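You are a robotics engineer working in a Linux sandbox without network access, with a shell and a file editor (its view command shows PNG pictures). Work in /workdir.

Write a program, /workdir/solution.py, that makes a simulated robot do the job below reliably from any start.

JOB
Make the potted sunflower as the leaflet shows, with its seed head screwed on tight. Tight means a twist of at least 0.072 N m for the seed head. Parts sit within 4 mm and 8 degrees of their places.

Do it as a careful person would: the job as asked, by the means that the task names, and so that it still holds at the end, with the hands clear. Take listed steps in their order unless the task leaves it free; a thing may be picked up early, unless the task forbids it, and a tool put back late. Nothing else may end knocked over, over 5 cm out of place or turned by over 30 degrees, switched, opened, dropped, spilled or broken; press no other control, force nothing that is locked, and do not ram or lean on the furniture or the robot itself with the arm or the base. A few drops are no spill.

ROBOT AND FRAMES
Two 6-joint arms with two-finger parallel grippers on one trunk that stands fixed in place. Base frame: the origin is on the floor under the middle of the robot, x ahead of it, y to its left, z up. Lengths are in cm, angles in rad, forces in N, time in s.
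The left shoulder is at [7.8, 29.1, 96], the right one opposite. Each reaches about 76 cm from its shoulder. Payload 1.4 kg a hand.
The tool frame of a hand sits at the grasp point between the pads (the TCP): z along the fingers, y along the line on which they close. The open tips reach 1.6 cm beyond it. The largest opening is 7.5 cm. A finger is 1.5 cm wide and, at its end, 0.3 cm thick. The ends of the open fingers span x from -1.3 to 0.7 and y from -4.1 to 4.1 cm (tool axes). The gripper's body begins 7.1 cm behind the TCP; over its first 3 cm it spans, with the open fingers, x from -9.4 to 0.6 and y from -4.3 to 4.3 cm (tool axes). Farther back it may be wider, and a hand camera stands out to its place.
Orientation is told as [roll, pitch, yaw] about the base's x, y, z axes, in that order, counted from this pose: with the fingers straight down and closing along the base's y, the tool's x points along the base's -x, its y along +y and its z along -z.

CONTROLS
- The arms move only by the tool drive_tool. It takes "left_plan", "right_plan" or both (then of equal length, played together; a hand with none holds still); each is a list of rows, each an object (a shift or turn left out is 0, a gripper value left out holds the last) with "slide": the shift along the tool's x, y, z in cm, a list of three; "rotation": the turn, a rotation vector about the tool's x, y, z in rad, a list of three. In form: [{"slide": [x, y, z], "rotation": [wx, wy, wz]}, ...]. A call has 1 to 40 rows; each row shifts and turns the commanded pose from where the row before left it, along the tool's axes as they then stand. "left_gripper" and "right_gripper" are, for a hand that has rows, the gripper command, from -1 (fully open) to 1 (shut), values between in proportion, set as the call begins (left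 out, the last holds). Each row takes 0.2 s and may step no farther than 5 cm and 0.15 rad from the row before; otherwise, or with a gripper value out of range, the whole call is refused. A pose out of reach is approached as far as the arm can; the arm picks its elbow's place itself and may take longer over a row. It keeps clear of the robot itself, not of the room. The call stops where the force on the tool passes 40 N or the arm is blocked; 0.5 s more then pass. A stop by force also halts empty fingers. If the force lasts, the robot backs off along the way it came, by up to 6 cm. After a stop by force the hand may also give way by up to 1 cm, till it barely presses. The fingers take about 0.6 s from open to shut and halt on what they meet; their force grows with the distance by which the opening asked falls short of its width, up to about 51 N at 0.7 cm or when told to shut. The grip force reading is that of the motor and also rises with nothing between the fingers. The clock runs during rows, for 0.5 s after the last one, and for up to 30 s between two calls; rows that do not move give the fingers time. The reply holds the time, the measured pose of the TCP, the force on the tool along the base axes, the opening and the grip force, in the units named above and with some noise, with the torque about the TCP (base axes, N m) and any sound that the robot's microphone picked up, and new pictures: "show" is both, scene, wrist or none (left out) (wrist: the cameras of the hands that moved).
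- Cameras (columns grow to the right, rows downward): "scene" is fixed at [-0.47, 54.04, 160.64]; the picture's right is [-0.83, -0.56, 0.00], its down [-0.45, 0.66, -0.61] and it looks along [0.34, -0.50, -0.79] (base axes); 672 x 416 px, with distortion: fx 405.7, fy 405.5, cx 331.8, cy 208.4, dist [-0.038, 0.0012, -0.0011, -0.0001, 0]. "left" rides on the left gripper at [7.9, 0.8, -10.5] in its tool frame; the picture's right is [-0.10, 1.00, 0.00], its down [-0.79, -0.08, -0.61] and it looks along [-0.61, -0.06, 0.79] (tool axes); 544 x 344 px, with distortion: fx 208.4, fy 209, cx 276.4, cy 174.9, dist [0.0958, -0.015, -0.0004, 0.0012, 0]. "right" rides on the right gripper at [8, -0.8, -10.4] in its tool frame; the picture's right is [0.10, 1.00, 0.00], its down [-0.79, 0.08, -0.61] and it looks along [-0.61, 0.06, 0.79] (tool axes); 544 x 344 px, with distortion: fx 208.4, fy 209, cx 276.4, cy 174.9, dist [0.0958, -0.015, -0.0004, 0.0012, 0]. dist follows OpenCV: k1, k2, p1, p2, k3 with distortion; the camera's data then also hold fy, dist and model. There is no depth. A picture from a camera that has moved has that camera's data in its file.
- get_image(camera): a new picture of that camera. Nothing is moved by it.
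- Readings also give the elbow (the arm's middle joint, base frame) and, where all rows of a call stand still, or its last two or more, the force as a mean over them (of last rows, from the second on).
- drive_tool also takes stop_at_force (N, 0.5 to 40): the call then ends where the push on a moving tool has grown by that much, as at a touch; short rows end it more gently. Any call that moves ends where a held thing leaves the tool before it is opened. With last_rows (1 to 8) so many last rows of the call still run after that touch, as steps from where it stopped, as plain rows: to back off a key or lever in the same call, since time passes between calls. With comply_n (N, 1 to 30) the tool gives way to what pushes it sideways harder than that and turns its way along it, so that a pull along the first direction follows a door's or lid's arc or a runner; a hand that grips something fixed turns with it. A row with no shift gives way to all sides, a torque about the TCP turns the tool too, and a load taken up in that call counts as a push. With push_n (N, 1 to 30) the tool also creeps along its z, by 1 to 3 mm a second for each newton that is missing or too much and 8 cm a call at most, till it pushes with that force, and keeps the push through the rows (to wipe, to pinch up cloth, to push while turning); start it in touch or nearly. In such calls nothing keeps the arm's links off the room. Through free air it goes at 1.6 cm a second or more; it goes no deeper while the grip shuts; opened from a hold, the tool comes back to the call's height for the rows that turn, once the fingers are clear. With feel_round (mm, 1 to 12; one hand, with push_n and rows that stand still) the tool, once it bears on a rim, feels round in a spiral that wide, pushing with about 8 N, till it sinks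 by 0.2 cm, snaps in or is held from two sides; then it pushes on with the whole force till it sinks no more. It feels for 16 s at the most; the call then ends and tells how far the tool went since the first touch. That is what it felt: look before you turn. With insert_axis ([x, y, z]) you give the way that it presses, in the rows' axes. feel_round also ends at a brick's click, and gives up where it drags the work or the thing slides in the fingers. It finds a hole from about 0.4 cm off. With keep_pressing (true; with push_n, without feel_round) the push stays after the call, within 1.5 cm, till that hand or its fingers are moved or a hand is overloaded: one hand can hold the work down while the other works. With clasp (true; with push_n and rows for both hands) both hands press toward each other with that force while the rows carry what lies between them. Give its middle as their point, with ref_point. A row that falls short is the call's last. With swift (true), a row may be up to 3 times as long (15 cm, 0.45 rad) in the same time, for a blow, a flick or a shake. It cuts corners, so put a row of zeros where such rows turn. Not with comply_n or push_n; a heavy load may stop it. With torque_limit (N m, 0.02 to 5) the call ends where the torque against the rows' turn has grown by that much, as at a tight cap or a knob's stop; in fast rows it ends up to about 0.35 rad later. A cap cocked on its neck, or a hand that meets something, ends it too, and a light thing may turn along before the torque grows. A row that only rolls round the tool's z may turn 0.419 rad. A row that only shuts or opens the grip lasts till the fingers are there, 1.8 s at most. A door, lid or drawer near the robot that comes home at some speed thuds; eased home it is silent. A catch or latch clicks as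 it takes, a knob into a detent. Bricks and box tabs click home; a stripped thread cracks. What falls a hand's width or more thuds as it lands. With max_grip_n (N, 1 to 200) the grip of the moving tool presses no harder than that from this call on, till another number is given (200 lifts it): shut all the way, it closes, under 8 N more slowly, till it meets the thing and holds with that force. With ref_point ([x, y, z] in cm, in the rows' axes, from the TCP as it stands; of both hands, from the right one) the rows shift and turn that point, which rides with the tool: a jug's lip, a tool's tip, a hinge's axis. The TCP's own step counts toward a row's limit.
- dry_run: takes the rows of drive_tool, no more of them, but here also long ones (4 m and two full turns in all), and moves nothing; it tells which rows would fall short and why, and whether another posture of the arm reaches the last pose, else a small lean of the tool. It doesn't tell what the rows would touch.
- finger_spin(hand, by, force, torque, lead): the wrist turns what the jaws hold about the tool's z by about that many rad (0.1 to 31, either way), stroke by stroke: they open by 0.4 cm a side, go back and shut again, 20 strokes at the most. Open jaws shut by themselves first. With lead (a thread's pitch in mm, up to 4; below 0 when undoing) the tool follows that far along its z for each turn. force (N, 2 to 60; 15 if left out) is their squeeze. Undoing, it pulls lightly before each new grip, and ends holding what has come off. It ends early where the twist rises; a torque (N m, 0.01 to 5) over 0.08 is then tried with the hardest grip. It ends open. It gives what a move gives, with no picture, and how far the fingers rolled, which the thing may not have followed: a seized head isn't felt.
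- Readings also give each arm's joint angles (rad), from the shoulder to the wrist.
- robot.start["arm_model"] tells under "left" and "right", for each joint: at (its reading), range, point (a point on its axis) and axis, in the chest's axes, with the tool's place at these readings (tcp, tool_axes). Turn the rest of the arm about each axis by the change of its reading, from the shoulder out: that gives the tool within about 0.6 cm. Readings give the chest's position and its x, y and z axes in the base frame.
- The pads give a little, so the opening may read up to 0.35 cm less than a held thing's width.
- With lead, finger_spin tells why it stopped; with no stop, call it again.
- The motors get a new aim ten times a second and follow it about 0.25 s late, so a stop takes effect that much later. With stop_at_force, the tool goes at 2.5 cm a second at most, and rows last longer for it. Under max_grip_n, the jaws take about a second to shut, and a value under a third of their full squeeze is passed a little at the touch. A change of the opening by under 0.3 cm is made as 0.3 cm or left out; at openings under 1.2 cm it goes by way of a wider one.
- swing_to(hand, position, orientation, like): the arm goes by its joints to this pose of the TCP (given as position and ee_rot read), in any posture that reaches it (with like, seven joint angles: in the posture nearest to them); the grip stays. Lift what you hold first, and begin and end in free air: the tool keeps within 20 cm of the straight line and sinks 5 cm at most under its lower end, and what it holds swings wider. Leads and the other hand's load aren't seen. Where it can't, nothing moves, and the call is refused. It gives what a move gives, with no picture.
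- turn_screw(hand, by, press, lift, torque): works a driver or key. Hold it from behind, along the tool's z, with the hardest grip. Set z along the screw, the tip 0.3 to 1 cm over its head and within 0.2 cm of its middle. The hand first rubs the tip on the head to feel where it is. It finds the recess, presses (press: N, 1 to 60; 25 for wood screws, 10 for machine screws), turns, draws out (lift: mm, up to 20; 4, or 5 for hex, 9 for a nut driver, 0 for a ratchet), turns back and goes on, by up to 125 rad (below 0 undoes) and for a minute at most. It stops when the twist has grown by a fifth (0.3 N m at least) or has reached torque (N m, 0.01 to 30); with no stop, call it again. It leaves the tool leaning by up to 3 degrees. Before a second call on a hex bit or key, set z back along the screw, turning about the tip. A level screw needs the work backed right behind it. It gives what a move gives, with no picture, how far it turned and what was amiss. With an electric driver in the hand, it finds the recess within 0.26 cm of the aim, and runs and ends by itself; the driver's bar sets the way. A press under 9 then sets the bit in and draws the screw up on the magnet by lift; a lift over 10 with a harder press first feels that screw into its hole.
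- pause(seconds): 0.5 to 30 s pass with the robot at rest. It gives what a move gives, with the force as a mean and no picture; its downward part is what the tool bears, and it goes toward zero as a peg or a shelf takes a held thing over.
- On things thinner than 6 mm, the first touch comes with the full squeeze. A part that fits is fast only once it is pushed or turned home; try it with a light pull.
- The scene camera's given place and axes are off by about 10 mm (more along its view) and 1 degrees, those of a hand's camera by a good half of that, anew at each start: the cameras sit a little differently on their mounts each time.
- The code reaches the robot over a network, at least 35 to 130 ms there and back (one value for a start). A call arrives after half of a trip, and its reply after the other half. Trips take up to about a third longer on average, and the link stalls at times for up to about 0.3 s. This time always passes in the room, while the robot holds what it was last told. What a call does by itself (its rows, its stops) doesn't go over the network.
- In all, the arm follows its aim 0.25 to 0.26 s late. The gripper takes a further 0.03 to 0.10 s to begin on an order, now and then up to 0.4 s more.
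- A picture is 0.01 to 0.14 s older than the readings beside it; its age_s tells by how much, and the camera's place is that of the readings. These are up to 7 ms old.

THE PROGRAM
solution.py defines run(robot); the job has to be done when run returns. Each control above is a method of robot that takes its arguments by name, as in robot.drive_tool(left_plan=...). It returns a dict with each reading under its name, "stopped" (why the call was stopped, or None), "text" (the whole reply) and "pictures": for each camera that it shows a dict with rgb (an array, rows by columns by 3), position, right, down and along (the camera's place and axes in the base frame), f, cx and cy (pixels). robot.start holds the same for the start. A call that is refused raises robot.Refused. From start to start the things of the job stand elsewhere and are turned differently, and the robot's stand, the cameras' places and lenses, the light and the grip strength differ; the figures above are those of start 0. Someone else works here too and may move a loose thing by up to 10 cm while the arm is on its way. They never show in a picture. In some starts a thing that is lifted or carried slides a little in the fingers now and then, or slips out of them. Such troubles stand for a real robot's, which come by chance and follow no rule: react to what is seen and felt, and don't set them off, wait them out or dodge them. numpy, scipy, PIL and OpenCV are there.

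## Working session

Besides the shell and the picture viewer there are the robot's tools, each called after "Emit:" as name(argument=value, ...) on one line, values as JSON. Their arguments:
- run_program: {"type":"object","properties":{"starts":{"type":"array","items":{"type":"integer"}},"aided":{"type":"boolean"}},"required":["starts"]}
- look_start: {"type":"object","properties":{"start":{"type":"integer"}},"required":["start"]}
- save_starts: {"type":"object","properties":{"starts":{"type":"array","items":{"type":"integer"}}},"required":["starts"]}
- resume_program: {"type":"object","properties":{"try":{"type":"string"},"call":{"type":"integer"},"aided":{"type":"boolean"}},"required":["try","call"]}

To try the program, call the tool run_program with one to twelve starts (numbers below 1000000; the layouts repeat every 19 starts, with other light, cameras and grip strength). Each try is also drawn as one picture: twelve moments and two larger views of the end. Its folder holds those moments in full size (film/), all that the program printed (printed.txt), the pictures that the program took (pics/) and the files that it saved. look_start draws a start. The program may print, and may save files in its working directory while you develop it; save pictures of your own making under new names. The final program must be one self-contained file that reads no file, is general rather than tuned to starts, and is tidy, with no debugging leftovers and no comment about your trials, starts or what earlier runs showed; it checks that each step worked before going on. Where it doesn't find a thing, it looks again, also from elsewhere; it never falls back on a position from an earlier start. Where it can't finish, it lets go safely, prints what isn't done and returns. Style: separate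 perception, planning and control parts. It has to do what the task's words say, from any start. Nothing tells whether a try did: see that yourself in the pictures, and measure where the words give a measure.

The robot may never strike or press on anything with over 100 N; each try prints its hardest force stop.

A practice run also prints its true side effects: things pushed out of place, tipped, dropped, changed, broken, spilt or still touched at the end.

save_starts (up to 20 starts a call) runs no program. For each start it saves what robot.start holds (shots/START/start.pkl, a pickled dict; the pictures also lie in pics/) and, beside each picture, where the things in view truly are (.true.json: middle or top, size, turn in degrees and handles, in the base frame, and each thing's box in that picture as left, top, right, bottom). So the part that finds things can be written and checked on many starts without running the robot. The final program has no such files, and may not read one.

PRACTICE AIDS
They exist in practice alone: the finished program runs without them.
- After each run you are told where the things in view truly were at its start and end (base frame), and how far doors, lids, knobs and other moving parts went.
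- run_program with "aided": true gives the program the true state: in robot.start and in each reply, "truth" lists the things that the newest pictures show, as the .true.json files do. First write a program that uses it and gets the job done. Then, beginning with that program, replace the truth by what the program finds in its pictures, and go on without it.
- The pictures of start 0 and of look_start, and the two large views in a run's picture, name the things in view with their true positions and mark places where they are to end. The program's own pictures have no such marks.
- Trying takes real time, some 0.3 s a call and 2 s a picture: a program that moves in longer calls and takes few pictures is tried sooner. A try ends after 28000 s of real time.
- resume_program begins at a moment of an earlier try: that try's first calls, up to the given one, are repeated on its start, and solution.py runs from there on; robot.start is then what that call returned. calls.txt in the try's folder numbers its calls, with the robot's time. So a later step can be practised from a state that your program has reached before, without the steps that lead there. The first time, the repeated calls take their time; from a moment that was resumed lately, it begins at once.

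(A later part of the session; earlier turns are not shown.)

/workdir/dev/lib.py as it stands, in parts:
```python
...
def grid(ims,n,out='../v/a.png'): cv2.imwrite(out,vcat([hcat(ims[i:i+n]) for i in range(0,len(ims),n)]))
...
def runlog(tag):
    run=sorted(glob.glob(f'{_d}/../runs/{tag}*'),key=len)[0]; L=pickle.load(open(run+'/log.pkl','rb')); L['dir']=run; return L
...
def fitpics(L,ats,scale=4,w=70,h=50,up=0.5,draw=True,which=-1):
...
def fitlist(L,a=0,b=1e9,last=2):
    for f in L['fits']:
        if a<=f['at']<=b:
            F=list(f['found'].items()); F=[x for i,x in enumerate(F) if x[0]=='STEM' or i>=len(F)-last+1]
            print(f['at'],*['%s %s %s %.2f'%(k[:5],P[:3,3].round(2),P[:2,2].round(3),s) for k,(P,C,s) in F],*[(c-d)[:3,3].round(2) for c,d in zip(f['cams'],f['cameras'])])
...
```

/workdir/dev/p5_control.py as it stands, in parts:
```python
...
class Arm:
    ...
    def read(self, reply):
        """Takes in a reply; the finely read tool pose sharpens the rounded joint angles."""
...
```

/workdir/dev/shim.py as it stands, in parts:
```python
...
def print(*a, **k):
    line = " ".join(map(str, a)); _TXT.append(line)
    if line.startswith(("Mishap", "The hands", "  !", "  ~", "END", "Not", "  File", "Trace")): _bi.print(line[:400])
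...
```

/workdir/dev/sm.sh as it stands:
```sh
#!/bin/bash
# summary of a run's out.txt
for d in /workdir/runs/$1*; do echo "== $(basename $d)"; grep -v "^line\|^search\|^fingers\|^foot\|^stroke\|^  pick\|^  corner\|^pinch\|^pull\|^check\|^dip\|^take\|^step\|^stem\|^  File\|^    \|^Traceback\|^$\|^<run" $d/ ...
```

```bash
cd /workdir/dev; ./sm.sh 032; cat /tmp/mc1.txt | tail -40; cd ../runs;  sed -n '/^step 5/,/^step 6/p' 032_start38/out.txt | cut -c1-130; grep -B22 -A6 "^Mishap" 032_start54/out.txt | cut -c1-130
```

```text
== 032_start38
  wide 26 0.03 0.77
Mishap: the fingers could not be brought round the seed head.
tight 12 [0.15 0.26] 0.04 0.05068668894404382
dips 7 lines 65 22 92 156 214 250 322 437 610 610 
== 032_start47
tight 10 [0.02 0.07 0.17 0.21] 0.02 0.040261347377342105
dips 8 lines 51 22 86 153 203 242 310 359 499 499 
== 032_start49
tight 10 [0.1  0.24] 0.03 -0.09772050283495659
dips 7 lines 46 22 85 131 177 227 276 328 455 455 
== 032_start51
tight 10 [0.14 0.19] 0.03 0.0874813185182326
  wide 497 0.51 0.8
dips 7 lines 55 23 78 158 203 270 323 363 500 500 
== 032_start52
tight 12 [0.1  0.07 0.24] 0.04 -0.012373924590587393
dips 7 lines 46 22 77 142 179 217 269 322 483 483 
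== 032_start54
Mishap: the large petal ring could not be lined up.
Mishap: a pose is out of the left arm's reach.
tight 10 [0.13 0.25] 0.05 0.030847522068416566
dips 7 lines 64 22 73 156 219 373 425 471 598 598 
aside 14 small petal ring [ 62.5 -16.8  75.8] -0.68 pot [45.  0.] 2.7 0.0
aside 11 small petal ring [ 23.6 -37.8  75.8] 1.27 pot [34. -8.] 3.2 2.7
aside 0 leaf pair [ 49.7 -28.5  75.8] -1.31 pot [39.  2.] -inf 1.9
FAIL 10 leaf pair [ 54.3 -39.4  75.8] -2.27 pot [39. -3.] -inf -inf
aside 1 small petal ring [ 55.4 -25.4  75.8] 0.0 pot [42.  4.] 1.8 2.3
aside 11 small petal ring [ 23.7 -28.2  75.8] 1.27 pot [34. -8.] 2.7 2.7
aside 8 leaf pair [ 38.2 -35.6  75.8] -3.11 pot [34. -6.] -inf 1.5
done 1894
step 5 done: call 322 clock [501.1] cpu 6
take seed head left 5.0 0.6
line 325 [ 2.18 -1.01] 5.04 [-0.04 -0.13  0.02]
line 327 [ 0.36 -0.  ] 1.39 [0.02 0.06 0.  ]
line 333 [-0.09  0.16] 1.52 [ 0.04  0.12 -0.02]
line 335 [-0.11  0.17] 0.92 [ 0.02  0.12 -0.  ]
line 339 [-0.03  0.06] 0.87 [0.03 0.14 0.  ]
line 341 [-0.3   0.24] -0.01 [ 0.03  0.11 -0.  ]
line 343 [-0.29  0.15] 1.23 [ 0.04  0.14 -0.01]
line 347 [-0.16  0.06] 1.12 [ 0.03  0.15 -0.01]
line 349 [-0.61  0.1 ] 1.33 [-0.    0.02 -0.01]
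line 351 [ 0.19 -0.25] 1.73 [-0.01 -0.02 -0.03]
line 353 [ 0.37 -0.38] 0.86 [-0.02 -0.07  0.03]
line 355 [0.19 0.29] 1.46 [-0.01 -0.01  0.02]
line 357 [0.14 0.3 ] 0.79 [-0.01 -0.02  0.01]
line 359 [ 0.02 -0.04] 0.75 [-0.04 -0.01 -0.03]
Mishap: the fingers could not be brought round the seed head.
search pot [([45.3, -1.2, 74.9], 0.0, 0.79)]
search seed head [([33.8, 19.5, 75.1], 0.15, 0.97), ([54.5, -1.1, 75.6], 0.4, 0.36), ([54.4, -1.0, 75.9], 0.61, 0.35)]
take seed head left 4.7 0.7
line side 383 [-0.13  0.09  4.27]
line side 385 [-0.18 -0.13  1.35]
  pick 2 [-0.27  0.09  0.  ] [-0.3  0.9  5.1]
  corner [ 0.13 -0.06  0.32] 3.81
line 394 [0.01 0.32] 1.81 [-0.06 -0.01  0.  ]
line 398 [0.04 0.29] 0.65 [-0.06 -0.03  0.  ]
line 408 [ 0.06 -0.09] 0.56 [-0.08 -0.04  0.  ]
line 411 [ 0.01 -0.23] 1.04 [-0.02  0.    0.  ]
line 420 [-0.05 -0.19] 0.98 [-0.02  0.01  0.  ]
line 425 [-0.04 -0.02] 1.1 [-0.01  0.01  0.  ]
dip 19.6 [-0.01 -0.09 18.96] [-0.8  1.1 -0.1]
check seed head 0.32 0.021
step 6 done: call 437 clock [684.5] cpu 8
take large petal ring left 5.5 0.5
line 222 [2.44 0.6 ] 4.51 [-0.01 -0.02  0.  ]
line 224 [ 0.12 -0.07] 1.41 [-0.01  0.   -0.  ]
line 226 [ 0.1  -0.07] 0.97 [-0.   -0.01 -0.01]
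  pick 3 [0.09 0.04 0.11] [-1.2  0.6  1.4]
  corner [ 0.26 -0.01  0.93] 2.32
line 236 [0.26 0.49] 1.86 [ 0.02 -0.01  0.  ]
line 239 [-0.13  0.16] 1.85 [0.01 0.01 0.  ]
line 242 [-0.17  0.08] 0.46 [-0.01 -0.01 -0.  ]
line 252 [-0.05 -0.02] 0.2 [-0.01 -0.01 -0.  ]
line 256 [-0.02 -0.05] 0.22 [-0.02 -0.02 -0.  ]
line 260 [-0.01 -0.07] 0.25 [-0.02 -0.02 -0.  ]
line 268 [-0.05 -0.07] -0.1 [-0.02 -0.01 -0.  ]
line 272 [-0.05 -0.07] 0.32 [-0.01 -0.01 -0.  ]
line 275 [-0.03 -0.09] 0.3 [-0.01 -0.01 -0.  ]
line 284 [ 0.06 -0.  ] 0.04 [-0.01 -0.01 -0.  ]
line 288 [ 0.07 -0.04] -0.01 [-0.01 -0.02 -0.  ]
line 292 [0.25 0.05] 0.28 [-0.01 -0.01 -0.  ]
line 296 [ 0.33 -0.02] 0.18 [-0.01 -0.01 -0.  ]
line 300 [0.33 0.  ] 0.66 [-0. -0. -0.]
line 307 [ 0.01 -0.11] 0.48 [-0.01  0.01  0.  ]
line 313 [ 0.04 -0.11] 0.23 [-0.01  0.01  0.  ]
Mishap: the large petal ring could not be lined up.
search pot [([37.5, -3.8, 74.8], 0.01, 0.75), ([45.2, -4.2, 75.0], 0.0, 0.04)]
line 335 [-0.46  0.65] 2.12 [0.04 0.02 0.  ]
Mishap: a pose is out of the left arm's reach.
search pot [([37.5, -3.8, 74.8], 0.01, 0.73), ([44.8, -4.1, 75.0], 0.0, 0.04)]
line 355 [-0.4   0.51] 2.07 [0.03 0.01 0.  ]
line 358 [ 0.24 -0.07] 0.73 [-0.01 -0.01 -0.  ]
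line 361 [-0.02  0.01] 0.88 [-0.01 -0.   -0.  ]
dip 19.6 [-0.08 -0.05 18.94] [-1.1  1.8 -0.8]
check large petal ring 0.05 0.01
```

```bash
cd /workdir/dev; cat > /tmp/t1.py <<'EOF'
exec(open('/workdir/dev/lib.py').read())
L=runlog('032_start54')
for c in L['calls']:
    r=c['reply']
    if 236<=c['n']<=300 and c['name']!='get_image': print(c['n'],c['rows'],r['left_position'],r['left_joint angles'],r['left_ft_force'])
for v in L['views']:
    if 236<=v['n']<=313 and v['arm']=='right': print(v['n'],v['truth']['large petal ring']['centre'],v['truth']['large petal ring']['foot_top_z'],end='; ')
L=runlog('032_start38')
ims=fitpics(L,[325,327,335,343,349,359,383,385],3,62,48,0.9)
grid(ims,4)
fitlist(L,323,392)
EOF
python3 /tmp/t1.py
```

```text
237 4 [37.85, -3.04, 104.15] [0.798, 0.585, 0.0, 0.827, 1.297, 1.536, -0.065] [0.6, -1.4, 1.6]
240 6 [37.98, -3.27, 102.75] [0.801, 0.618, 0.0, 0.826, 1.3, 1.541, -0.066] [-0.3, 0.1, 0.5]
243 3 [37.62, -3.12, 102.68] [0.803, 0.618, 0.0, 0.824, 1.314, 1.539, -0.066] [-0.6, 1.0, -1.5]
244 3 [37.6, -3.04, 102.68] [0.803, 0.618, 0.0, 0.826, 1.316, 1.541, -0.066] [-0.3, 0.1, -0.5]
245 3 [37.64, -3.07, 102.66] [0.805, 0.618, 0.0, 0.826, 1.312, 1.543, -0.066] [-0.7, 0.2, -0.1]
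246 3 [37.66, -3.08, 102.66] [0.805, 0.618, 0.0, 0.826, 1.312, 1.543, -0.066] [-0.1, 0.9, -0.5]
247 3 [37.71, -3.16, 102.47] [0.805, 0.616, 0.0, 0.836, 1.302, 1.543, -0.066] [1.1, -1.8, 0.9]
248 3 [37.83, -3.27, 102.51] [0.805, 0.616, 0.0, 0.836, 1.295, 1.543, -0.066] [1.0, -1.4, 0.6]
249 3 [37.83, -3.27, 102.51] [0.803, 0.618, 0.0, 0.834, 1.297, 1.541, -0.066] [1.1, -0.9, -0.3]
250 3 [37.82, -3.28, 102.51] [0.803, 0.616, 0.0, 0.836, 1.297, 1.541, -0.066] [1.2, -0.3, 0.3]
253 4 [37.79, -3.27, 102.55] [0.805, 0.614, 0.0, 0.838, 1.295, 1.541, -0.066] [2.0, -1.1, 1.1]
254 2 [37.79, -3.28, 102.56] [0.805, 0.616, 0.0, 0.836, 1.297, 1.543, -0.066] [0.9, -1.3, -1.4]
257 4 [37.78, -3.28, 102.56] [0.805, 0.616, 0.0, 0.836, 1.297, 1.543, -0.066] [1.3, -0.3, 0.3]
258 2 [37.78, -3.27, 102.56] [0.805, 0.614, 0.0, 0.836, 1.297, 1.541, -0.066] [1.6, -1.4, 0.3]
261 3 [37.65, -3.2, 102.49] [0.805, 0.618, 0.0, 0.834, 1.304, 1.541, -0.066] [-0.5, 0.8, -0.8]
262 3 [37.67, -3.18, 102.48] [0.805, 0.616, 0.0, 0.836, 1.304, 1.543, -0.066] [0.2, -0.2, -1.1]
263 3 [37.61, -3.18, 102.42] [0.806, 0.616, 0.0, 0.84, 1.302, 1.543, -0.066] [1.6, -1.1, 1.4]
264 3 [37.76, -3.28, 102.19] [0.806, 0.616, 0.0, 0.848, 1.29, 1.545, -0.066] [-0.3, 1.8, -0.6]
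265 3 [37.85, -3.34, 102.18] [0.805, 0.616, 0.0, 0.85, 1.285, 1.545, -0.066] [-0.2, -0.7, -0.5]
266 3 [37.8, -3.37, 102.18] [0.806, 0.616, 0.0, 0.852, 1.283, 1.545, -0.066] [1.2, -0.9, 0.4]
269 5 [37.82, -3.34, 102.23] [0.806, 0.614, 0.0, 0.852, 1.283, 1.546, -0.066] [1.3, -0.1, -0.5]
270 2 [37.79, -3.29, 102.63] [0.806, 0.604, 0.0, 0.852, 1.283, 1.546, -0.066] [1.0, -1.5, 0.2]
273 3 [37.76, -3.32, 102.54] [0.806, 0.606, 0.0, 0.853, 1.283, 1.545, -0.066] [0.4, -0.1, 0.5]
276 3 [37.64, -3.25, 102.28] [0.806, 0.606, 0.0, 0.862, 1.283, 1.545, -0.066] [0.3, 0.5, 1.1]
277 3 [37.66, -3.28, 102.28] [0.806, 0.606, 0.0, 0.862, 1.281, 1.545, -0.066] [0.9, -0.6, -0.6]
278 3 [37.64, -3.29, 102.26] [0.808, 0.606, 0.0, 0.864, 1.279, 1.545, -0.066] [1.1, -1.8, 1.3]
279 3 [37.66, -3.28, 102.25] [0.808, 0.606, 0.0, 0.864, 1.279, 1.546, -0.066] [0.2, -0.6, 0.0]
280 3 [37.64, -3.29, 102.25] [0.808, 0.607, 0.0, 0.862, 1.281, 1.545, -0.066] [-0.8, 1.2, -0.8]
281 3 [37.67, -3.32, 102.26] [0.808, 0.606, 0.0, 0.864, 1.278, 1.545, -0.066] [1.0, -0.4, 0.9]
282 3 [37.7, -3.44, 102.28] [0.808, 0.606, 0.0, 0.864, 1.274, 1.541, -0.066] [1.4, -0.6, 0.9]
285 4 [37.68, -3.39, 102.27] [0.808, 0.604, 0.0, 0.869, 1.272, 1.543, -0.066] [2.1, -1.3, 1.9]
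286 2 [37.61, -3.46, 102.29] [0.81, 0.604, 0.0, 0.867, 1.272, 1.543, -0.066] [1.7, -0.6, 0.5]
289 4 [37.57, -3.48, 102.29] [0.812, 0.602, 0.0, 0.869, 1.272, 1.543, -0.066] [1.3, -1.3, 1.5]
290 2 [37.54, -3.44, 102.53] [0.812, 0.597, 0.0, 0.869, 1.272, 1.543, -0.066] [2.1, -1.7, 0.2]
293 4 [37.44, -3.35, 102.45] [0.812, 0.593, 0.0, 0.876, 1.272, 1.543, -0.066] [2.2, -2.3, 1.5]
294 2 [37.44, -3.35, 102.46] [0.812, 0.595, 0.0, 0.876, 1.272, 1.543, -0.066] [1.3, -1.9, 0.6]
297 4 [37.43, -3.34, 102.46] [0.812, 0.593, 0.0, 0.876, 1.272, 1.543, -0.066] [1.9, -2.1, 1.7]
298 2 [37.38, -3.31, 102.94] [0.812, 0.583, 0.0, 0.878, 1.272, 1.543, -0.066] [2.1, -2.1, 0.8]
236 [37.1, -4.2, 102.9] [101.9, 103.8]; 239 [37.5, -3.8, 102.8] [101.9, 103.8]; 242 [37.6, -3.9, 101.5] [100.4, 102.5]; 252 [37.6, -3.8, 101.2] [100.1, 102.3]; 256 [37.6, -3.8, 101.2] [100.1, 102.3]; 260 [37.5, -3.8, 101.2] [100.1, 102.3]; 268 [37.6, -3.9, 100.9] [99.8, 102.0]; 272 [37.6, -3.9, 101.3] [100.2, 102.3]; 275 [37.5, -3.8, 101.2] [100.2, 102.3]; 284 [37.5, -4.0, 101.0] [99.9, 102.0]; 288 [37.4, -4.0, 100.9] [99.8, 102.0]; 292 [37.3, -4.0, 101.2] [100.2, 102.3]; 296 [37.2, -3.9, 101.1] [100.1, 102.1]; 300 [37.2, -3.9, 101.6] [100.6, 102.6]; 307 [37.5, -3.8, 101.4] [100.3, 102.5]; 313 [37.5, -3.9, 101.2] [100.0, 102.3]; 325 SEED_ [33.85 19.32 75.49] [-0.128  0.037] 0.91 [-0.  0.  0.]
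327 SEED_ [33.89 19.3  75.52] [-0.06   0.019] 0.65 [-0.  0. -0.]
333 SEED_ [33.84 19.5  75.6 ] [-0.019  0.006] 0.69 [ 0. -0. -0.]
335 SEED_ [33.86 19.55 75.6 ] [-0.006  0.013] 0.71 [-0. -0. -0.]
339 SEED_ [33.89 19.58 75.61] [0.02  0.001] 0.67 [-0. -0. -0.]
341 SEED_ [33.72 19.71 75.68] [ 0.01  -0.006] 0.69 [ 0. -0. -0.]
343 SEED_ [33.8  19.6  75.69] [-0.001  0.005] 0.70 [-0.  0. -0.]
347 SEED_ [33.78 19.66 75.65] [ 0.019 -0.002] 0.64 [ 0. -0.  0.]
349 SEED_ [33.78 19.58 75.74] [0.014 0.005] 0.76 [-0.  0. -0.]
351 SEED_ [33.79 19.52 75.7 ] [0.004 0.016] 0.67 [-0.  0.  0.]
353 SEED_ [33.74 19.31 75.63] [-0.012  0.014] 0.71 [0. 0. 0.]
355 SEED_ [33.76 19.48 75.68] [-0.012  0.022] 0.70 [-0. -0. -0.]
357 SEED_ [33.73 19.55 75.67] [0.003 0.019] 0.67 [ 0. -0.  0.]
359 SEED_ [33.77 19.56 75.67] [0.001 0.04 ] 0.69 [-0. -0.  0.]
372 POT [45.33 -1.24 74.88] [0.001 0.003] 0.79 [0. 0. 0.] [ 0.05 -0.02  0.02] [-0.06 -0.02 -0.02]
372 SEED_ [33.81 19.52 75.08] [0.079 0.129] 0.97 [-0. -0.  0.] [0.   0.17 0.01] [ 0.04 -0.02  0.01]
372 SEED_ [54.32 -1.2  75.86] [-0.091 -0.219] 0.30 [-0. -0.  0.] [ 0.01 -0.05 -0.01] [ 0.05  0.13 -0.01]
372 SEED_ [54.46 -1.09 75.62] [-0.044 -0.389] 0.36 [-0. -0.  0.] [-0.02 -0.09 -0.03] [ 0.07  0.15 -0.01]
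372 SEED_ [54.4  -0.96 75.85] [-0.108 -0.566] 0.35 [-0. -0.  0.] [-0.03 -0.05 -0.02] [ 0.05  0.1  -0.  ]
372 SEED_ [54.09 -1.38 76.05] [ 0.072 -0.078] 0.26 [-0. -0.  0.] [-0.02 -0.07 -0.02] [ 0.05  0.1  -0.01]
372 SEED_ [54.29 -1.68 76.01] [-0.142  0.285] 0.31 [-0. -0.  0.] [ 0.04 -0.07  0.  ] [ 0.    0.12 -0.03]
372 SEED_ [54.31 -1.37 76.15] [-0.344 -0.071] 0.32 [-0. -0.  0.] [ 0.   -0.07 -0.01] [ 0.01  0.1  -0.02]
372 SEED_ [39.79 -3.18 76.98] [-0.115 -0.041] 0.18 [-0.  0. -0.] [ 0.06 -0.06 -0.  ] [0. 0. 0.]
372 SEED_ [39.91 -3.17 76.48] [-0.081 -0.017] 0.15 [-0.  0. -0.] [ 0.02 -0.08 -0.01] [0. 0. 0.]
372 SEED_ [44.32  5.02 74.44] [ 0.176 -0.378] 0.23 [ 0. -0.  0.] [ 0.03 -0.04  0.02] [-0.13  0.11  0.  ]
372 SEED_ [44.11  4.92 74.31] [ 0.142 -0.424] 0.20 [ 0. -0.  0.] [ 0.06 -0.    0.02] [-0.11  0.07 -0.01]
372 SEED_ [44.33  5.08 74.71] [ 0.152 -0.624] 0.22 [ 0. -0.  0.] [ 0.04 -0.04  0.02] [-0.13  0.07 -0.01]
372 SEED_ [44.42  4.97 74.42] [ 0.259 -0.444] 0.20 [ 0. -0.  0.] [ 0.01 -0.05  0.02] [-0.08  0.09  0.01]
372 SEED_ [42.83  5.23 74.99] [-0.062  0.234] 0.14 [-0.  0. -0.] [ 0.   -0.11  0.04] [0.   0.01 0.  ]
378 STEM [45.31 -1.21 80.6 ] [ 0.006 -0.005] 0.47 SMALL [45.37 -1.33 97.74] [-0.007  0.003] 0.84 [ 0.21 -0.22 -0.22] [ 0.2  -0.31  0.28]
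383 SEED_ [33.73 19.57 75.63] [-0.053  0.007] 0.87 [0. 0. 0.]
385 SEED_ [33.67 19.53 75.7 ] [-0.028  0.028] 0.93 [ 0.  0. -0.]
387 SEED_ [33.7  19.49 75.71] [-0.014  0.028] 0.92 [-0.  0. -0.]
389 SEED_ [33.23 19.47 75.72] [-0.001  0.032] 0.90 [ 0.  0. -0.]
```

View /workdir/v/a.png

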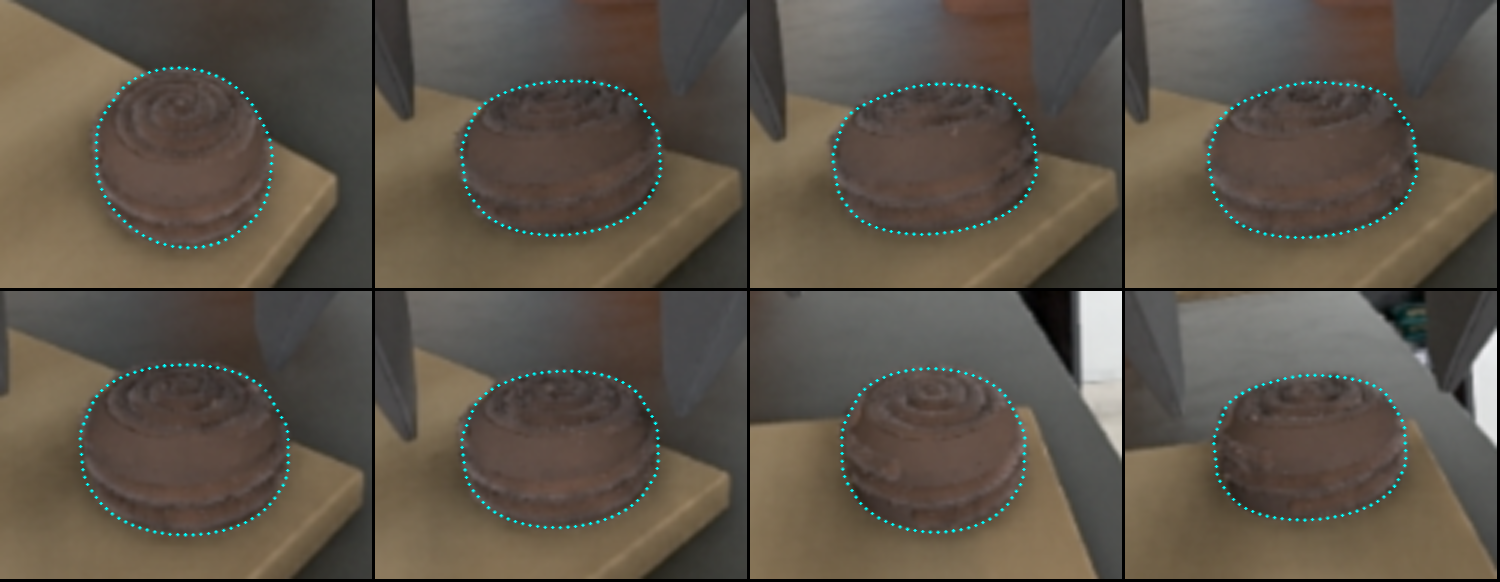

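```bash
cd /workdir/dev; wc -l p*.py; cat p0_head.py
```

```text
   181 p0_head.py
    37 p2_shapes.py
   195 p3_vision.py
   267 p4_scene.py
   267 p5_control.py
   501 p6_plan.py
   253 p7_hands.py
   385 p8_job.py
  2086 total
"""Builds the potted sunflower: stem, leaf pair, calyx, large ring, small ring, seed head.

Lengths are in cm and angles in rad, in the robot's base frame.  The file's parts are geometry,
shapes, perception (pictures to poses), control (moving the arms), planning (poses that are in
reach and clear of things) and the job itself.
"""
from dataclasses import dataclass
from functools import partial
from itertools import product

import cv2
import numpy as np
from scipy.linalg import block_diag
from scipy.spatial.distance import cdist
from scipy.spatial.transform import Rotation


class Trouble(Exception):
    """A step of the job went wrong."""


MISHAPS = (Trouble, ValueError, cv2.error)  # the last two come from fits and plans that have nothing to go on


# =============================================================================== geometry

UP = np.array([0.0, 0.0, 1.0])
FINGERS_DOWN = np.diag([-1.0, 1.0, -1.0])


def length(v):
    return np.linalg.norm(v, axis=-1)


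def unit(v):
    v = np.asarray(v, float)
    return v / np.maximum(length(v), 1e-12)[..., None]


def wrap(angle, period=2 * np.pi):
    return (angle + period / 2) % period - period / 2


def level(heading):
    """The horizontal unit vector(s) with this heading."""
    return np.stack([np.cos(heading), np.sin(heading), np.zeros_like(heading)], axis=-1)


def heading_of(v):
    return np.arctan2(v[..., 1], v[..., 0])


def yaw_of(pose):
    return heading_of(pose[..., :3, 0])


def angle_between(a, b):
    return np.arctan2(length(np.cross(a, b)), np.sum(np.multiply(a, b), axis=-1))


def turn(vector):
    return Rotation.from_rotvec(vector).as_matrix()


def turn_vector(matrix):
    return Rotation.from_matrix(matrix.reshape(-1, 3, 3)).as_rotvec().reshape(matrix.shape[:-1])


def turn_onto(a, b):
    """The smallest rotation that takes direction a to direction b."""
    return turn(unit(np.cross(a, b)) * angle_between(a, b))


def frame(rotation=np.eye(3), origin=(0.0, 0.0, 0.0)):
    """A 4 x 4 pose from its axes and origin."""
    pose = np.eye(4)
    pose[:3, :3], pose[:3, 3] = rotation, origin
    return pose


def inverse(pose):
    return np.linalg.inv(pose)


def apply(pose, points):
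    return np.asarray(points) @ np.swapaxes(pose[..., :3, :3], -1, -2) + (
        pose[..., None, :3, 3] if pose.ndim > 2 else pose[:3, 3])


def shifted(pose, shift):
    return frame(origin=shift) @ pose


def turned_about(pose, point, rotation):
    return frame(rotation, point - rotation @ point) @ pose


def upright(point, yaw=0.0):
    return frame(turn(UP * yaw), point)


def hand_frame(point, heading, pitch, roll=0.0):
    """A tool pose whose fingers are lifted from straight down by pitch, toward heading."""
    return frame(turn(UP * heading) @ turn([0, -pitch, 0]) @ FINGERS_DOWN @ turn(UP * roll), point)


def between(a, b, step=1.0, angle_step=0.06):
    """Poses along the straight way from a to b, without a and with b."""
    swing = turn_vector(b[:3, :3] @ a[:3, :3].T)
    shift = b[:3, 3] - a[:3, 3]
    count = max(1, int(np.ceil(max(length(shift) / step, length(swing) / angle_step))))
    return np.array([frame(turn(swing * s) @ a[:3, :3], a[:3, 3] + shift * s)
                     for s in np.arange(1, count + 1) / count])


class Chain:
    """The six turning joints of one arm, as the robot's arm model gives them."""

    JOINTS = [0, 1, 3, 4, 5, 6]

    def __init__(self, start, name):
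        model = start["arm_model"][name]
        chest = frame(np.transpose(start["chest axes"]), start["chest position"])
        self.rest = np.array(model["at"])[self.JOINTS]
        self.low, self.high = np.array(model["range"])[self.JOINTS].T
        self.points = apply(chest, np.array(model["point"])[self.JOINTS])
        self.axes = unit(np.array(model["axis"])[self.JOINTS] @ chest[:3, :3].T)
        self.cross = np.cross(np.eye(3), self.axes[:, None, :])
        tool = chest @ frame(np.transpose(model["tool_axes"]), model["tcp"])
        self.tool = frame(turn(turn_vector(tool[:3, :3])), tool[:3, 3])

    def links(self, q):
        """Tool poses and the joints' points and axes for joint angles of shape (..., 6)."""
        q = np.asarray(q, float)
        pose = np.broadcast_to(np.eye(4), q.shape[:-1] + (4, 4))
        points, axes = [], []
        for j, (point, axis, cross) in enumerate(zip(self.points, self.axes, self.cross)):
            points.append(pose[..., :3, :3] @ point + pose[..., :3, 3])
            axes.append(pose[..., :3, :3] @ axis)
            angle = (q[..., j] - self.rest[j])[..., None, None]
            rotation = np.eye(3) + np.sin(angle) * cross + (1 - np.cos(angle)) * (cross @ cross)
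            joint = np.zeros(pose.shape)
            joint[..., :3, :3], joint[..., :3, 3], joint[..., 3, 3] = rotation, point - rotation @ point, 1
            pose = pose @ joint
        return pose @ self.tool, np.stack(points, -2), np.stack(axes, -2)

    def forward(self, q):
        return self.links(q)[0]

    def linearised(self, q, goal):
        """The tool's miss of goal (shift, turn) and its Jacobian."""
        pose, points, axes = self.links(q)
        tip = pose[..., :3, 3]
        swing = turn_vector(goal[..., :3, :3] @ np.swapaxes(pose[..., :3, :3], -1, -2))
        jacobian = np.concatenate([np.cross(axes, tip[..., None, :] - points), axes], -1)
        return np.concatenate([goal[..., :3, 3] - tip, swing], -1), np.swapaxes(jacobian, -1, -2)

    @staticmethod
    def upper_ends(q, high):
        """The wrist bends less far down when it is also bent well to a side."""
        return high - 0.9 * np.maximum(np.abs(q[..., 4:5] - np.pi / 2) - 0.4, 0) * np.eye(6)[3]

    def solve(self, goal, seed, low, high):
        """Joint angles within low and high for poses of shape (..., 4, 4), and which arrive."""
        scale = np.array([1, 1, 1, 20, 20, 20.0])
        q = np.broadcast_to(seed, goal.shape[:-2] + (6,))
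        for _ in range(40):
            miss, jacobian = self.linearised(q, goal)
            miss, jacobian = miss * scale, jacobian * scale[:, None]
            if np.all(length(miss) < 0.002):
                break
            pull = np.sum(jacobian * miss[..., None], -2)
            free = np.where(pull > 0, q < self.upper_ends(q, high), q > low)
            jacobian = jacobian * free[..., None, :]
            step = np.linalg.solve(np.swapaxes(jacobian, -1, -2) @ jacobian + 0.3 * np.eye(6),
                                   (pull * free)[..., None])[..., 0]
            q = q + step / np.maximum(1, np.abs(step).max(-1, keepdims=True) / 0.3)
            q = np.clip(q, low, self.upper_ends(q, high))
        return q, length(miss) < 0.05
```

```bash
cd /workdir/dev; cat p5_control.py
```

```text
# ================================================================================ control

FULL_OPENING = 7.5
DEAD_BAND = np.array([0.008, 0.018, 0.015, 0.012, 0.01, 0.01])    # friction lag of each joint
PLAY = np.array([0.0025, 0.0, 0.0, 0.0, 0.001, 0.001])             # half the slack of each gear
SAG = np.array([0.0, 0.005, 0.0, 0.018, 0.018, 0.0]) / 30          # bend for each cm of lever
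JOINT_MARGIN = np.array([0.05, 0.05, 0.25, 0.045, 0.05, 0.05])
SHOULDER, WRIST = 1, [3, 4]


class Slipped(Trouble):
    """What a hand held has left its fingers."""


class Arm:
    """One arm: its readings, its calibration and the aim that its motors were last given."""

    def __init__(self, start, name):
        self.name = name
        self.side = 1 if name == "left" else -1
        self.chain = Chain(start, name)
        self.base = self.chain.points[0]
        self.way = np.zeros(6)           # the way each joint was last driven
        self.read(start)
        self.aim = self.q.copy()
        self.bias = np.zeros(6)          # aim minus angle, friction aside
        self.stand = np.eye(4)           # where the arm truly stands, from where it should
        self.offsets = np.zeros(6)       # true joint angles minus their readings
        self.given_mount = inverse(self.chain.forward(self.q)) @ camera_frame(start["pictures"][name])
        self.mount = self.given_mount    # the camera, from the end of the chain
        self.grip = inverse(self.mount)  # the point between the pads, from the camera
        self.drift = np.eye(4)           # what the other arm's pictures add to this one's place
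        self.errors = None               # the calibration that these stem from
        self.held_width = None

    def read(self, reply):
        """Takes in a reply; the finely read tool pose sharpens the rounded joint angles."""
        q = np.array(reply[self.name + "_joint angles"])[Chain.JOINTS]
        axes = Rotation.from_euler("xyz", reply[self.name + "_ee_rot"]).as_matrix() @ FINGERS_DOWN
        miss, jacobian = self.chain.linearised(q, frame(axes, reply[self.name + "_position"]))
        weight = np.array([100, 100, 100, 2000, 2000, 2000.0])
        system = np.vstack([jacobian * weight[:, None], 1000 * np.eye(6)])
        self.q = q + np.linalg.lstsq(system, np.r_[miss * weight, np.zeros(6)], rcond=None)[0] - self.way * PLAY
        self.opening = reply[self.name + "_grip_width"]
        self.force = np.array(reply.get(self.name + "_mean force", reply[self.name + "_ft_force"]))
        self.moment = np.array(reply[self.name + "_moment"])

    def unread_turn(self, q):
        """How far the joints stand beyond their readings: offsets, and the bend under the hand's weight."""
        tool, points, axes = self.chain.links(q)
        levers = (tool @ [-4, 0, -9, 1])[..., None, :3] - points
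        return self.offsets + SAG * np.sum(np.cross(UP, levers) * axes, -1)

    def camera_at(self, q):
        return self.drift @ self.stand @ self.chain.forward(q + self.unread_turn(q)) @ self.mount

    def pivots_at(self, q):
        return apply(self.stand, self.chain.links(q + self.offsets)[1])

    def levers(self, point):
        """How fast each joint moves a point that the hand carries."""
        return np.cross(self.chain.links(self.q + self.offsets)[2], point - self.pivots_at(self.q))

    def pose_at(self, q):
        return self.camera_at(q) @ self.grip

    @property
    def pose(self):
        return self.pose_at(self.q)

    def heading_to(self, point):
        return heading_of(np.asarray(point) - self.base)

    def solve(self, poses, seed=None):
        """Joint readings that put the fingers at these poses, and which poses are in reach."""
        goal = inverse(self.drift @ self.stand) @ poses @ inverse(self.mount @ self.grip)
        seed = self.q if seed is None else seed
        shift = self.unread_turn(seed)
        q, arrived = self.chain.solve(goal, seed + shift, self.chain.low + JOINT_MARGIN + shift,
                                      self.chain.high - JOINT_MARGIN + shift)
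        return q - self.unread_turn(q - shift), arrived

    def joints_for(self, poses):
        q, arrived = self.solve(poses)
        if not np.all(arrived):
            raise Trouble(f"a pose is out of the {self.name} arm's reach")
        return q

    def aims_for(self, path):
        """Motor aims that lead each joint by its friction lag along a path of joint angles."""
        aims, at, aim = [], self.q.copy(), self.aim.copy()
        for q in path:
            moves = np.abs(q - at) > np.where(np.sign(q - at) == self.way, 0.001, 0.003)
            reverses = moves & (np.sign(q - at) != self.way)
            self.way = np.where(moves, np.sign(q - at), self.way)
            if not aims and reverses.any():
                aims.append(np.where(reverses, at + 0.7 * self.way * DEAD_BAND + self.bias, aim))
            aim = np.where(moves, q + self.way * DEAD_BAND + self.bias, aim)
            at = np.where(moves, q, at)
            aims.append(aim)
        return aims

    def rows_for(self, aims):
        """drive_tool rows that take the motors' aim through these joint angles."""
        poses = self.chain.forward(np.array([self.aim, *aims]))
        return [{"slide": step[:3, 3].tolist(), "rotation": turn_vector(step[:3, :3]).tolist()}
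                for step in inverse(poses[:-1]) @ poses[1:]]

    def within_row_limits(self, aims):
        """The same aims, with more put between those that lie too far apart for one row."""
        corners = np.array([self.aim, *aims])
        poses = self.chain.forward(corners)
        steps = inverse(poses[:-1]) @ poses[1:]
        size = np.maximum(length(steps[:, :3, 3]) / 4.6, length(turn_vector(steps[:, :3, :3])) / 0.14)
        return [a + (b - a) * k / (count + 1) for a, b, count in zip(corners, corners[1:], size.astype(int))
                for k in range(1, count + 2)]

    def learn_lag(self):
        """After a move through free air, what a joint falls short by is added to its next aim."""
        seen = self.aim - self.q - self.way * DEAD_BAND
        if np.abs(seen).max() > 0.055:
            self.aim = self.q + self.way * DEAD_BAND + self.bias
        else:
            gain = np.where(np.abs(seen - self.bias) > 0.012, 0.9, 0.4) * np.abs(self.way)
            self.bias = np.clip(self.bias + gain * (seen - self.bias), -0.03, 0.03)

    @property
    def bears(self):
        """Whether the hand presses down on something."""
        return self.force[2] > 5

    @property
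    def at_ease(self):
        """The aim at which friction holds every joint where it is."""
        return self.q + self.bias


class Body:
    """Sends the calls to the robot and keeps both arms up to date."""

    def __init__(self, robot):
        self.robot = robot
        self.left, self.right = Arm(robot.start, "left"), Arm(robot.start, "right")
        self.arms = (self.left, self.right)

    def other(self, arm):
        return self.right if arm is self.left else self.left

    def play(self, aims, rest=1, **options):
        """Plays lists of motor aims together, one row an aim; tells whether all rows were run."""
        aims = {arm: arm.within_row_limits(some) for arm, some in aims.items()}
        count = max(map(len, aims.values())) + rest
        aims = {arm: some + [some[-1]] * (count - len(some)) for arm, some in aims.items()}
        for first in range(0, count, 40):
            plans = {arm.name + "_plan": arm.rows_for(some[first:first + 40]) for arm, some in aims.items()}
            try:
                reply = self.robot.drive_tool(**plans, **options)
            except self.robot.Refused as refusal:
                raise Trouble(f"a move was refused ({refusal})") from refusal
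            for arm in self.arms:
                arm.read(reply)
            cut_short = reply["stopped"] or "out of reach" in reply["text"]
            for arm, some in aims.items():
                arm.aim = np.array(arm.q if cut_short else some[first:first + 40][-1])
            for arm in self.arms:
                if arm.held_width is not None and (arm.opening < arm.held_width - 0.4
                                                   or "left the tool" in reply["text"]):
                    arm.held_width = None
                    raise Slipped(f"a part slipped out of the {arm.name} hand")
            if cut_short:
                return False
        return True

    def drive(self, paths, free=True, **options):
        """Follows paths of joint angles; a move through free air also teaches the joints' lag."""
        done = self.play({arm: arm.aims_for(path) for arm, path in paths.items()}, **options)
        for arm in paths:
            if done and free and not arm.bears:
                arm.learn_lag()
        return done

    def travel(self, routes, speed=3.0):
        """Moves by the joints through waypoints of joint angles, easing in and out."""
        paths = {}
        for arm, route in routes.items():
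            corners = np.array([arm.q, *route])
            dense = np.vstack([np.linspace(a, b, 20, endpoint=False) for a, b in zip(corners, corners[1:])]
                              + [corners[-1]])
            steps = inverse(arm.chain.forward(dense[:-1])) @ arm.chain.forward(dense[1:])
            cost = np.maximum(length(steps[:, :3, 3]), 30 * length(turn_vector(steps[:, :3, :3])))
            along = np.r_[0, np.cumsum(cost + 1e-9)]
            count = int(np.ceil(1.5 * along[-1] / speed)) + 1
            share = np.arange(1, count + 1) / count
            share -= 0.6 * np.sin(2 * np.pi * share) / (2 * np.pi)
            paths[arm] = np.transpose([np.interp(share * along[-1], along, joint) for joint in dense.T])
        return self.drive(paths)

    def slide(self, arm, goal, speed=1.0, **options):
        """Moves the fingers in a straight line to goal."""
        return self.drive({arm: arm.joints_for(between(arm.pose, goal, speed))}, **options)

    def trim(self, arm, point, shift, within, tries=8):
        """Moves a point that the hand carries by a small level shift.

        Only the two wrist joints move.  They stick and slip, so each try backs them off, the way
        that lifts the point, and lets them run up to the mark again.
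        """
        carried, goal = apply(inverse(arm.pose), point), point + shift
        lead, way, still = np.zeros(6), np.zeros(6), arm.at_ease
        way[WRIST] = -np.sign(arm.levers(point)[WRIST, 2] + 1e-9)
        for attempt in range(tries):
            point = apply(arm.pose, carried)
            if length((goal - point)[:2]) < within * (1 + 0.12 * attempt):
                break
            levers, turns = arm.levers(point), np.zeros(6)
            turns[WRIST] = np.linalg.solve(levers[WRIST, :2].T, (goal - point)[:2])
            moves, mark = np.abs(turns) * length(levers) > 0.5 * within, arm.q + turns
            still[WRIST] = arm.at_ease[WRIST]
            self.play({arm: [np.where(moves, mark - way * (0.012 + DEAD_BAND) + arm.bias, still),
                             np.where(moves, mark + way * DEAD_BAND + arm.bias + lead, still)]})
            lead += 0.6 * moves * (mark - arm.q)
            arm.way = np.where(moves, way, arm.way)

    @staticmethod
    def dip_drift(arm, point):
        """How far a carried point drifts sideways for each cm that the shoulder lowers it."""
        lever = arm.levers(point)[SHOULDER]
        return -lever / lever[2] * [1, 1, 0]

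    def dip(self, arm, point, depth):
        """Lowers a carried point by the shoulder alone, on an arc that the other joints' friction keeps exact."""
        shoulder = np.eye(6)[SHOULDER]
        turns = np.linspace(0, -depth / arm.levers(point)[SHOULDER, 2], int(abs(depth) / 0.35) + 2)
        way, mark = np.sign(turns[-1]), arm.q[SHOULDER] + turns[-1]
        arm.way[SHOULDER] = way
        turns[1:] += way * DEAD_BAND[SHOULDER]
        self.play({arm: list(arm.at_ease + np.outer(turns, shoulder))})
        short = way * (mark - arm.q[SHOULDER])
        if short > 0.004:
            self.play({arm: [arm.aim + way * min(short, 0.014) * shoulder]})

    def ease(self, arm):
        """Takes back whatever the arm presses with."""
        self.play({arm: [arm.at_ease]})

    def feel_twist(self, arm, readings):
        """The mean torque about the vertical with which the work pushes back, in N m."""
        twists = [arm.moment[2]]
        while len(twists) < readings:
            self.play({arm: [arm.aim]}, rest=0)
            twists.append(arm.moment[2])
        return np.mean(twists)

    def set_opening(self, openings, squeeze=200):
        commands = {arm.name + "_gripper": float(np.clip(1 - 2 * opening / FULL_OPENING, -1, 1))
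                    for arm, opening in openings.items()}
        for arm in openings:
            arm.held_width = None
        self.play({arm: [arm.aim] for arm in openings}, rest=3, max_grip_n=squeeze, **commands)

    def look(self, arm):
        """A new picture, in which both hands are marked as hiding what lies behind them."""
        view = View(self.robot.get_image(camera=arm.name)["pictures"][arm.name], arm)
        view.hide(arm.grip, fingers(arm.opening) + [PALM])
        other = self.other(arm)
        view.hide(inverse(view.camera) @ other.pose, fingers(other.opening) + HAND_BODY)
        return view
```

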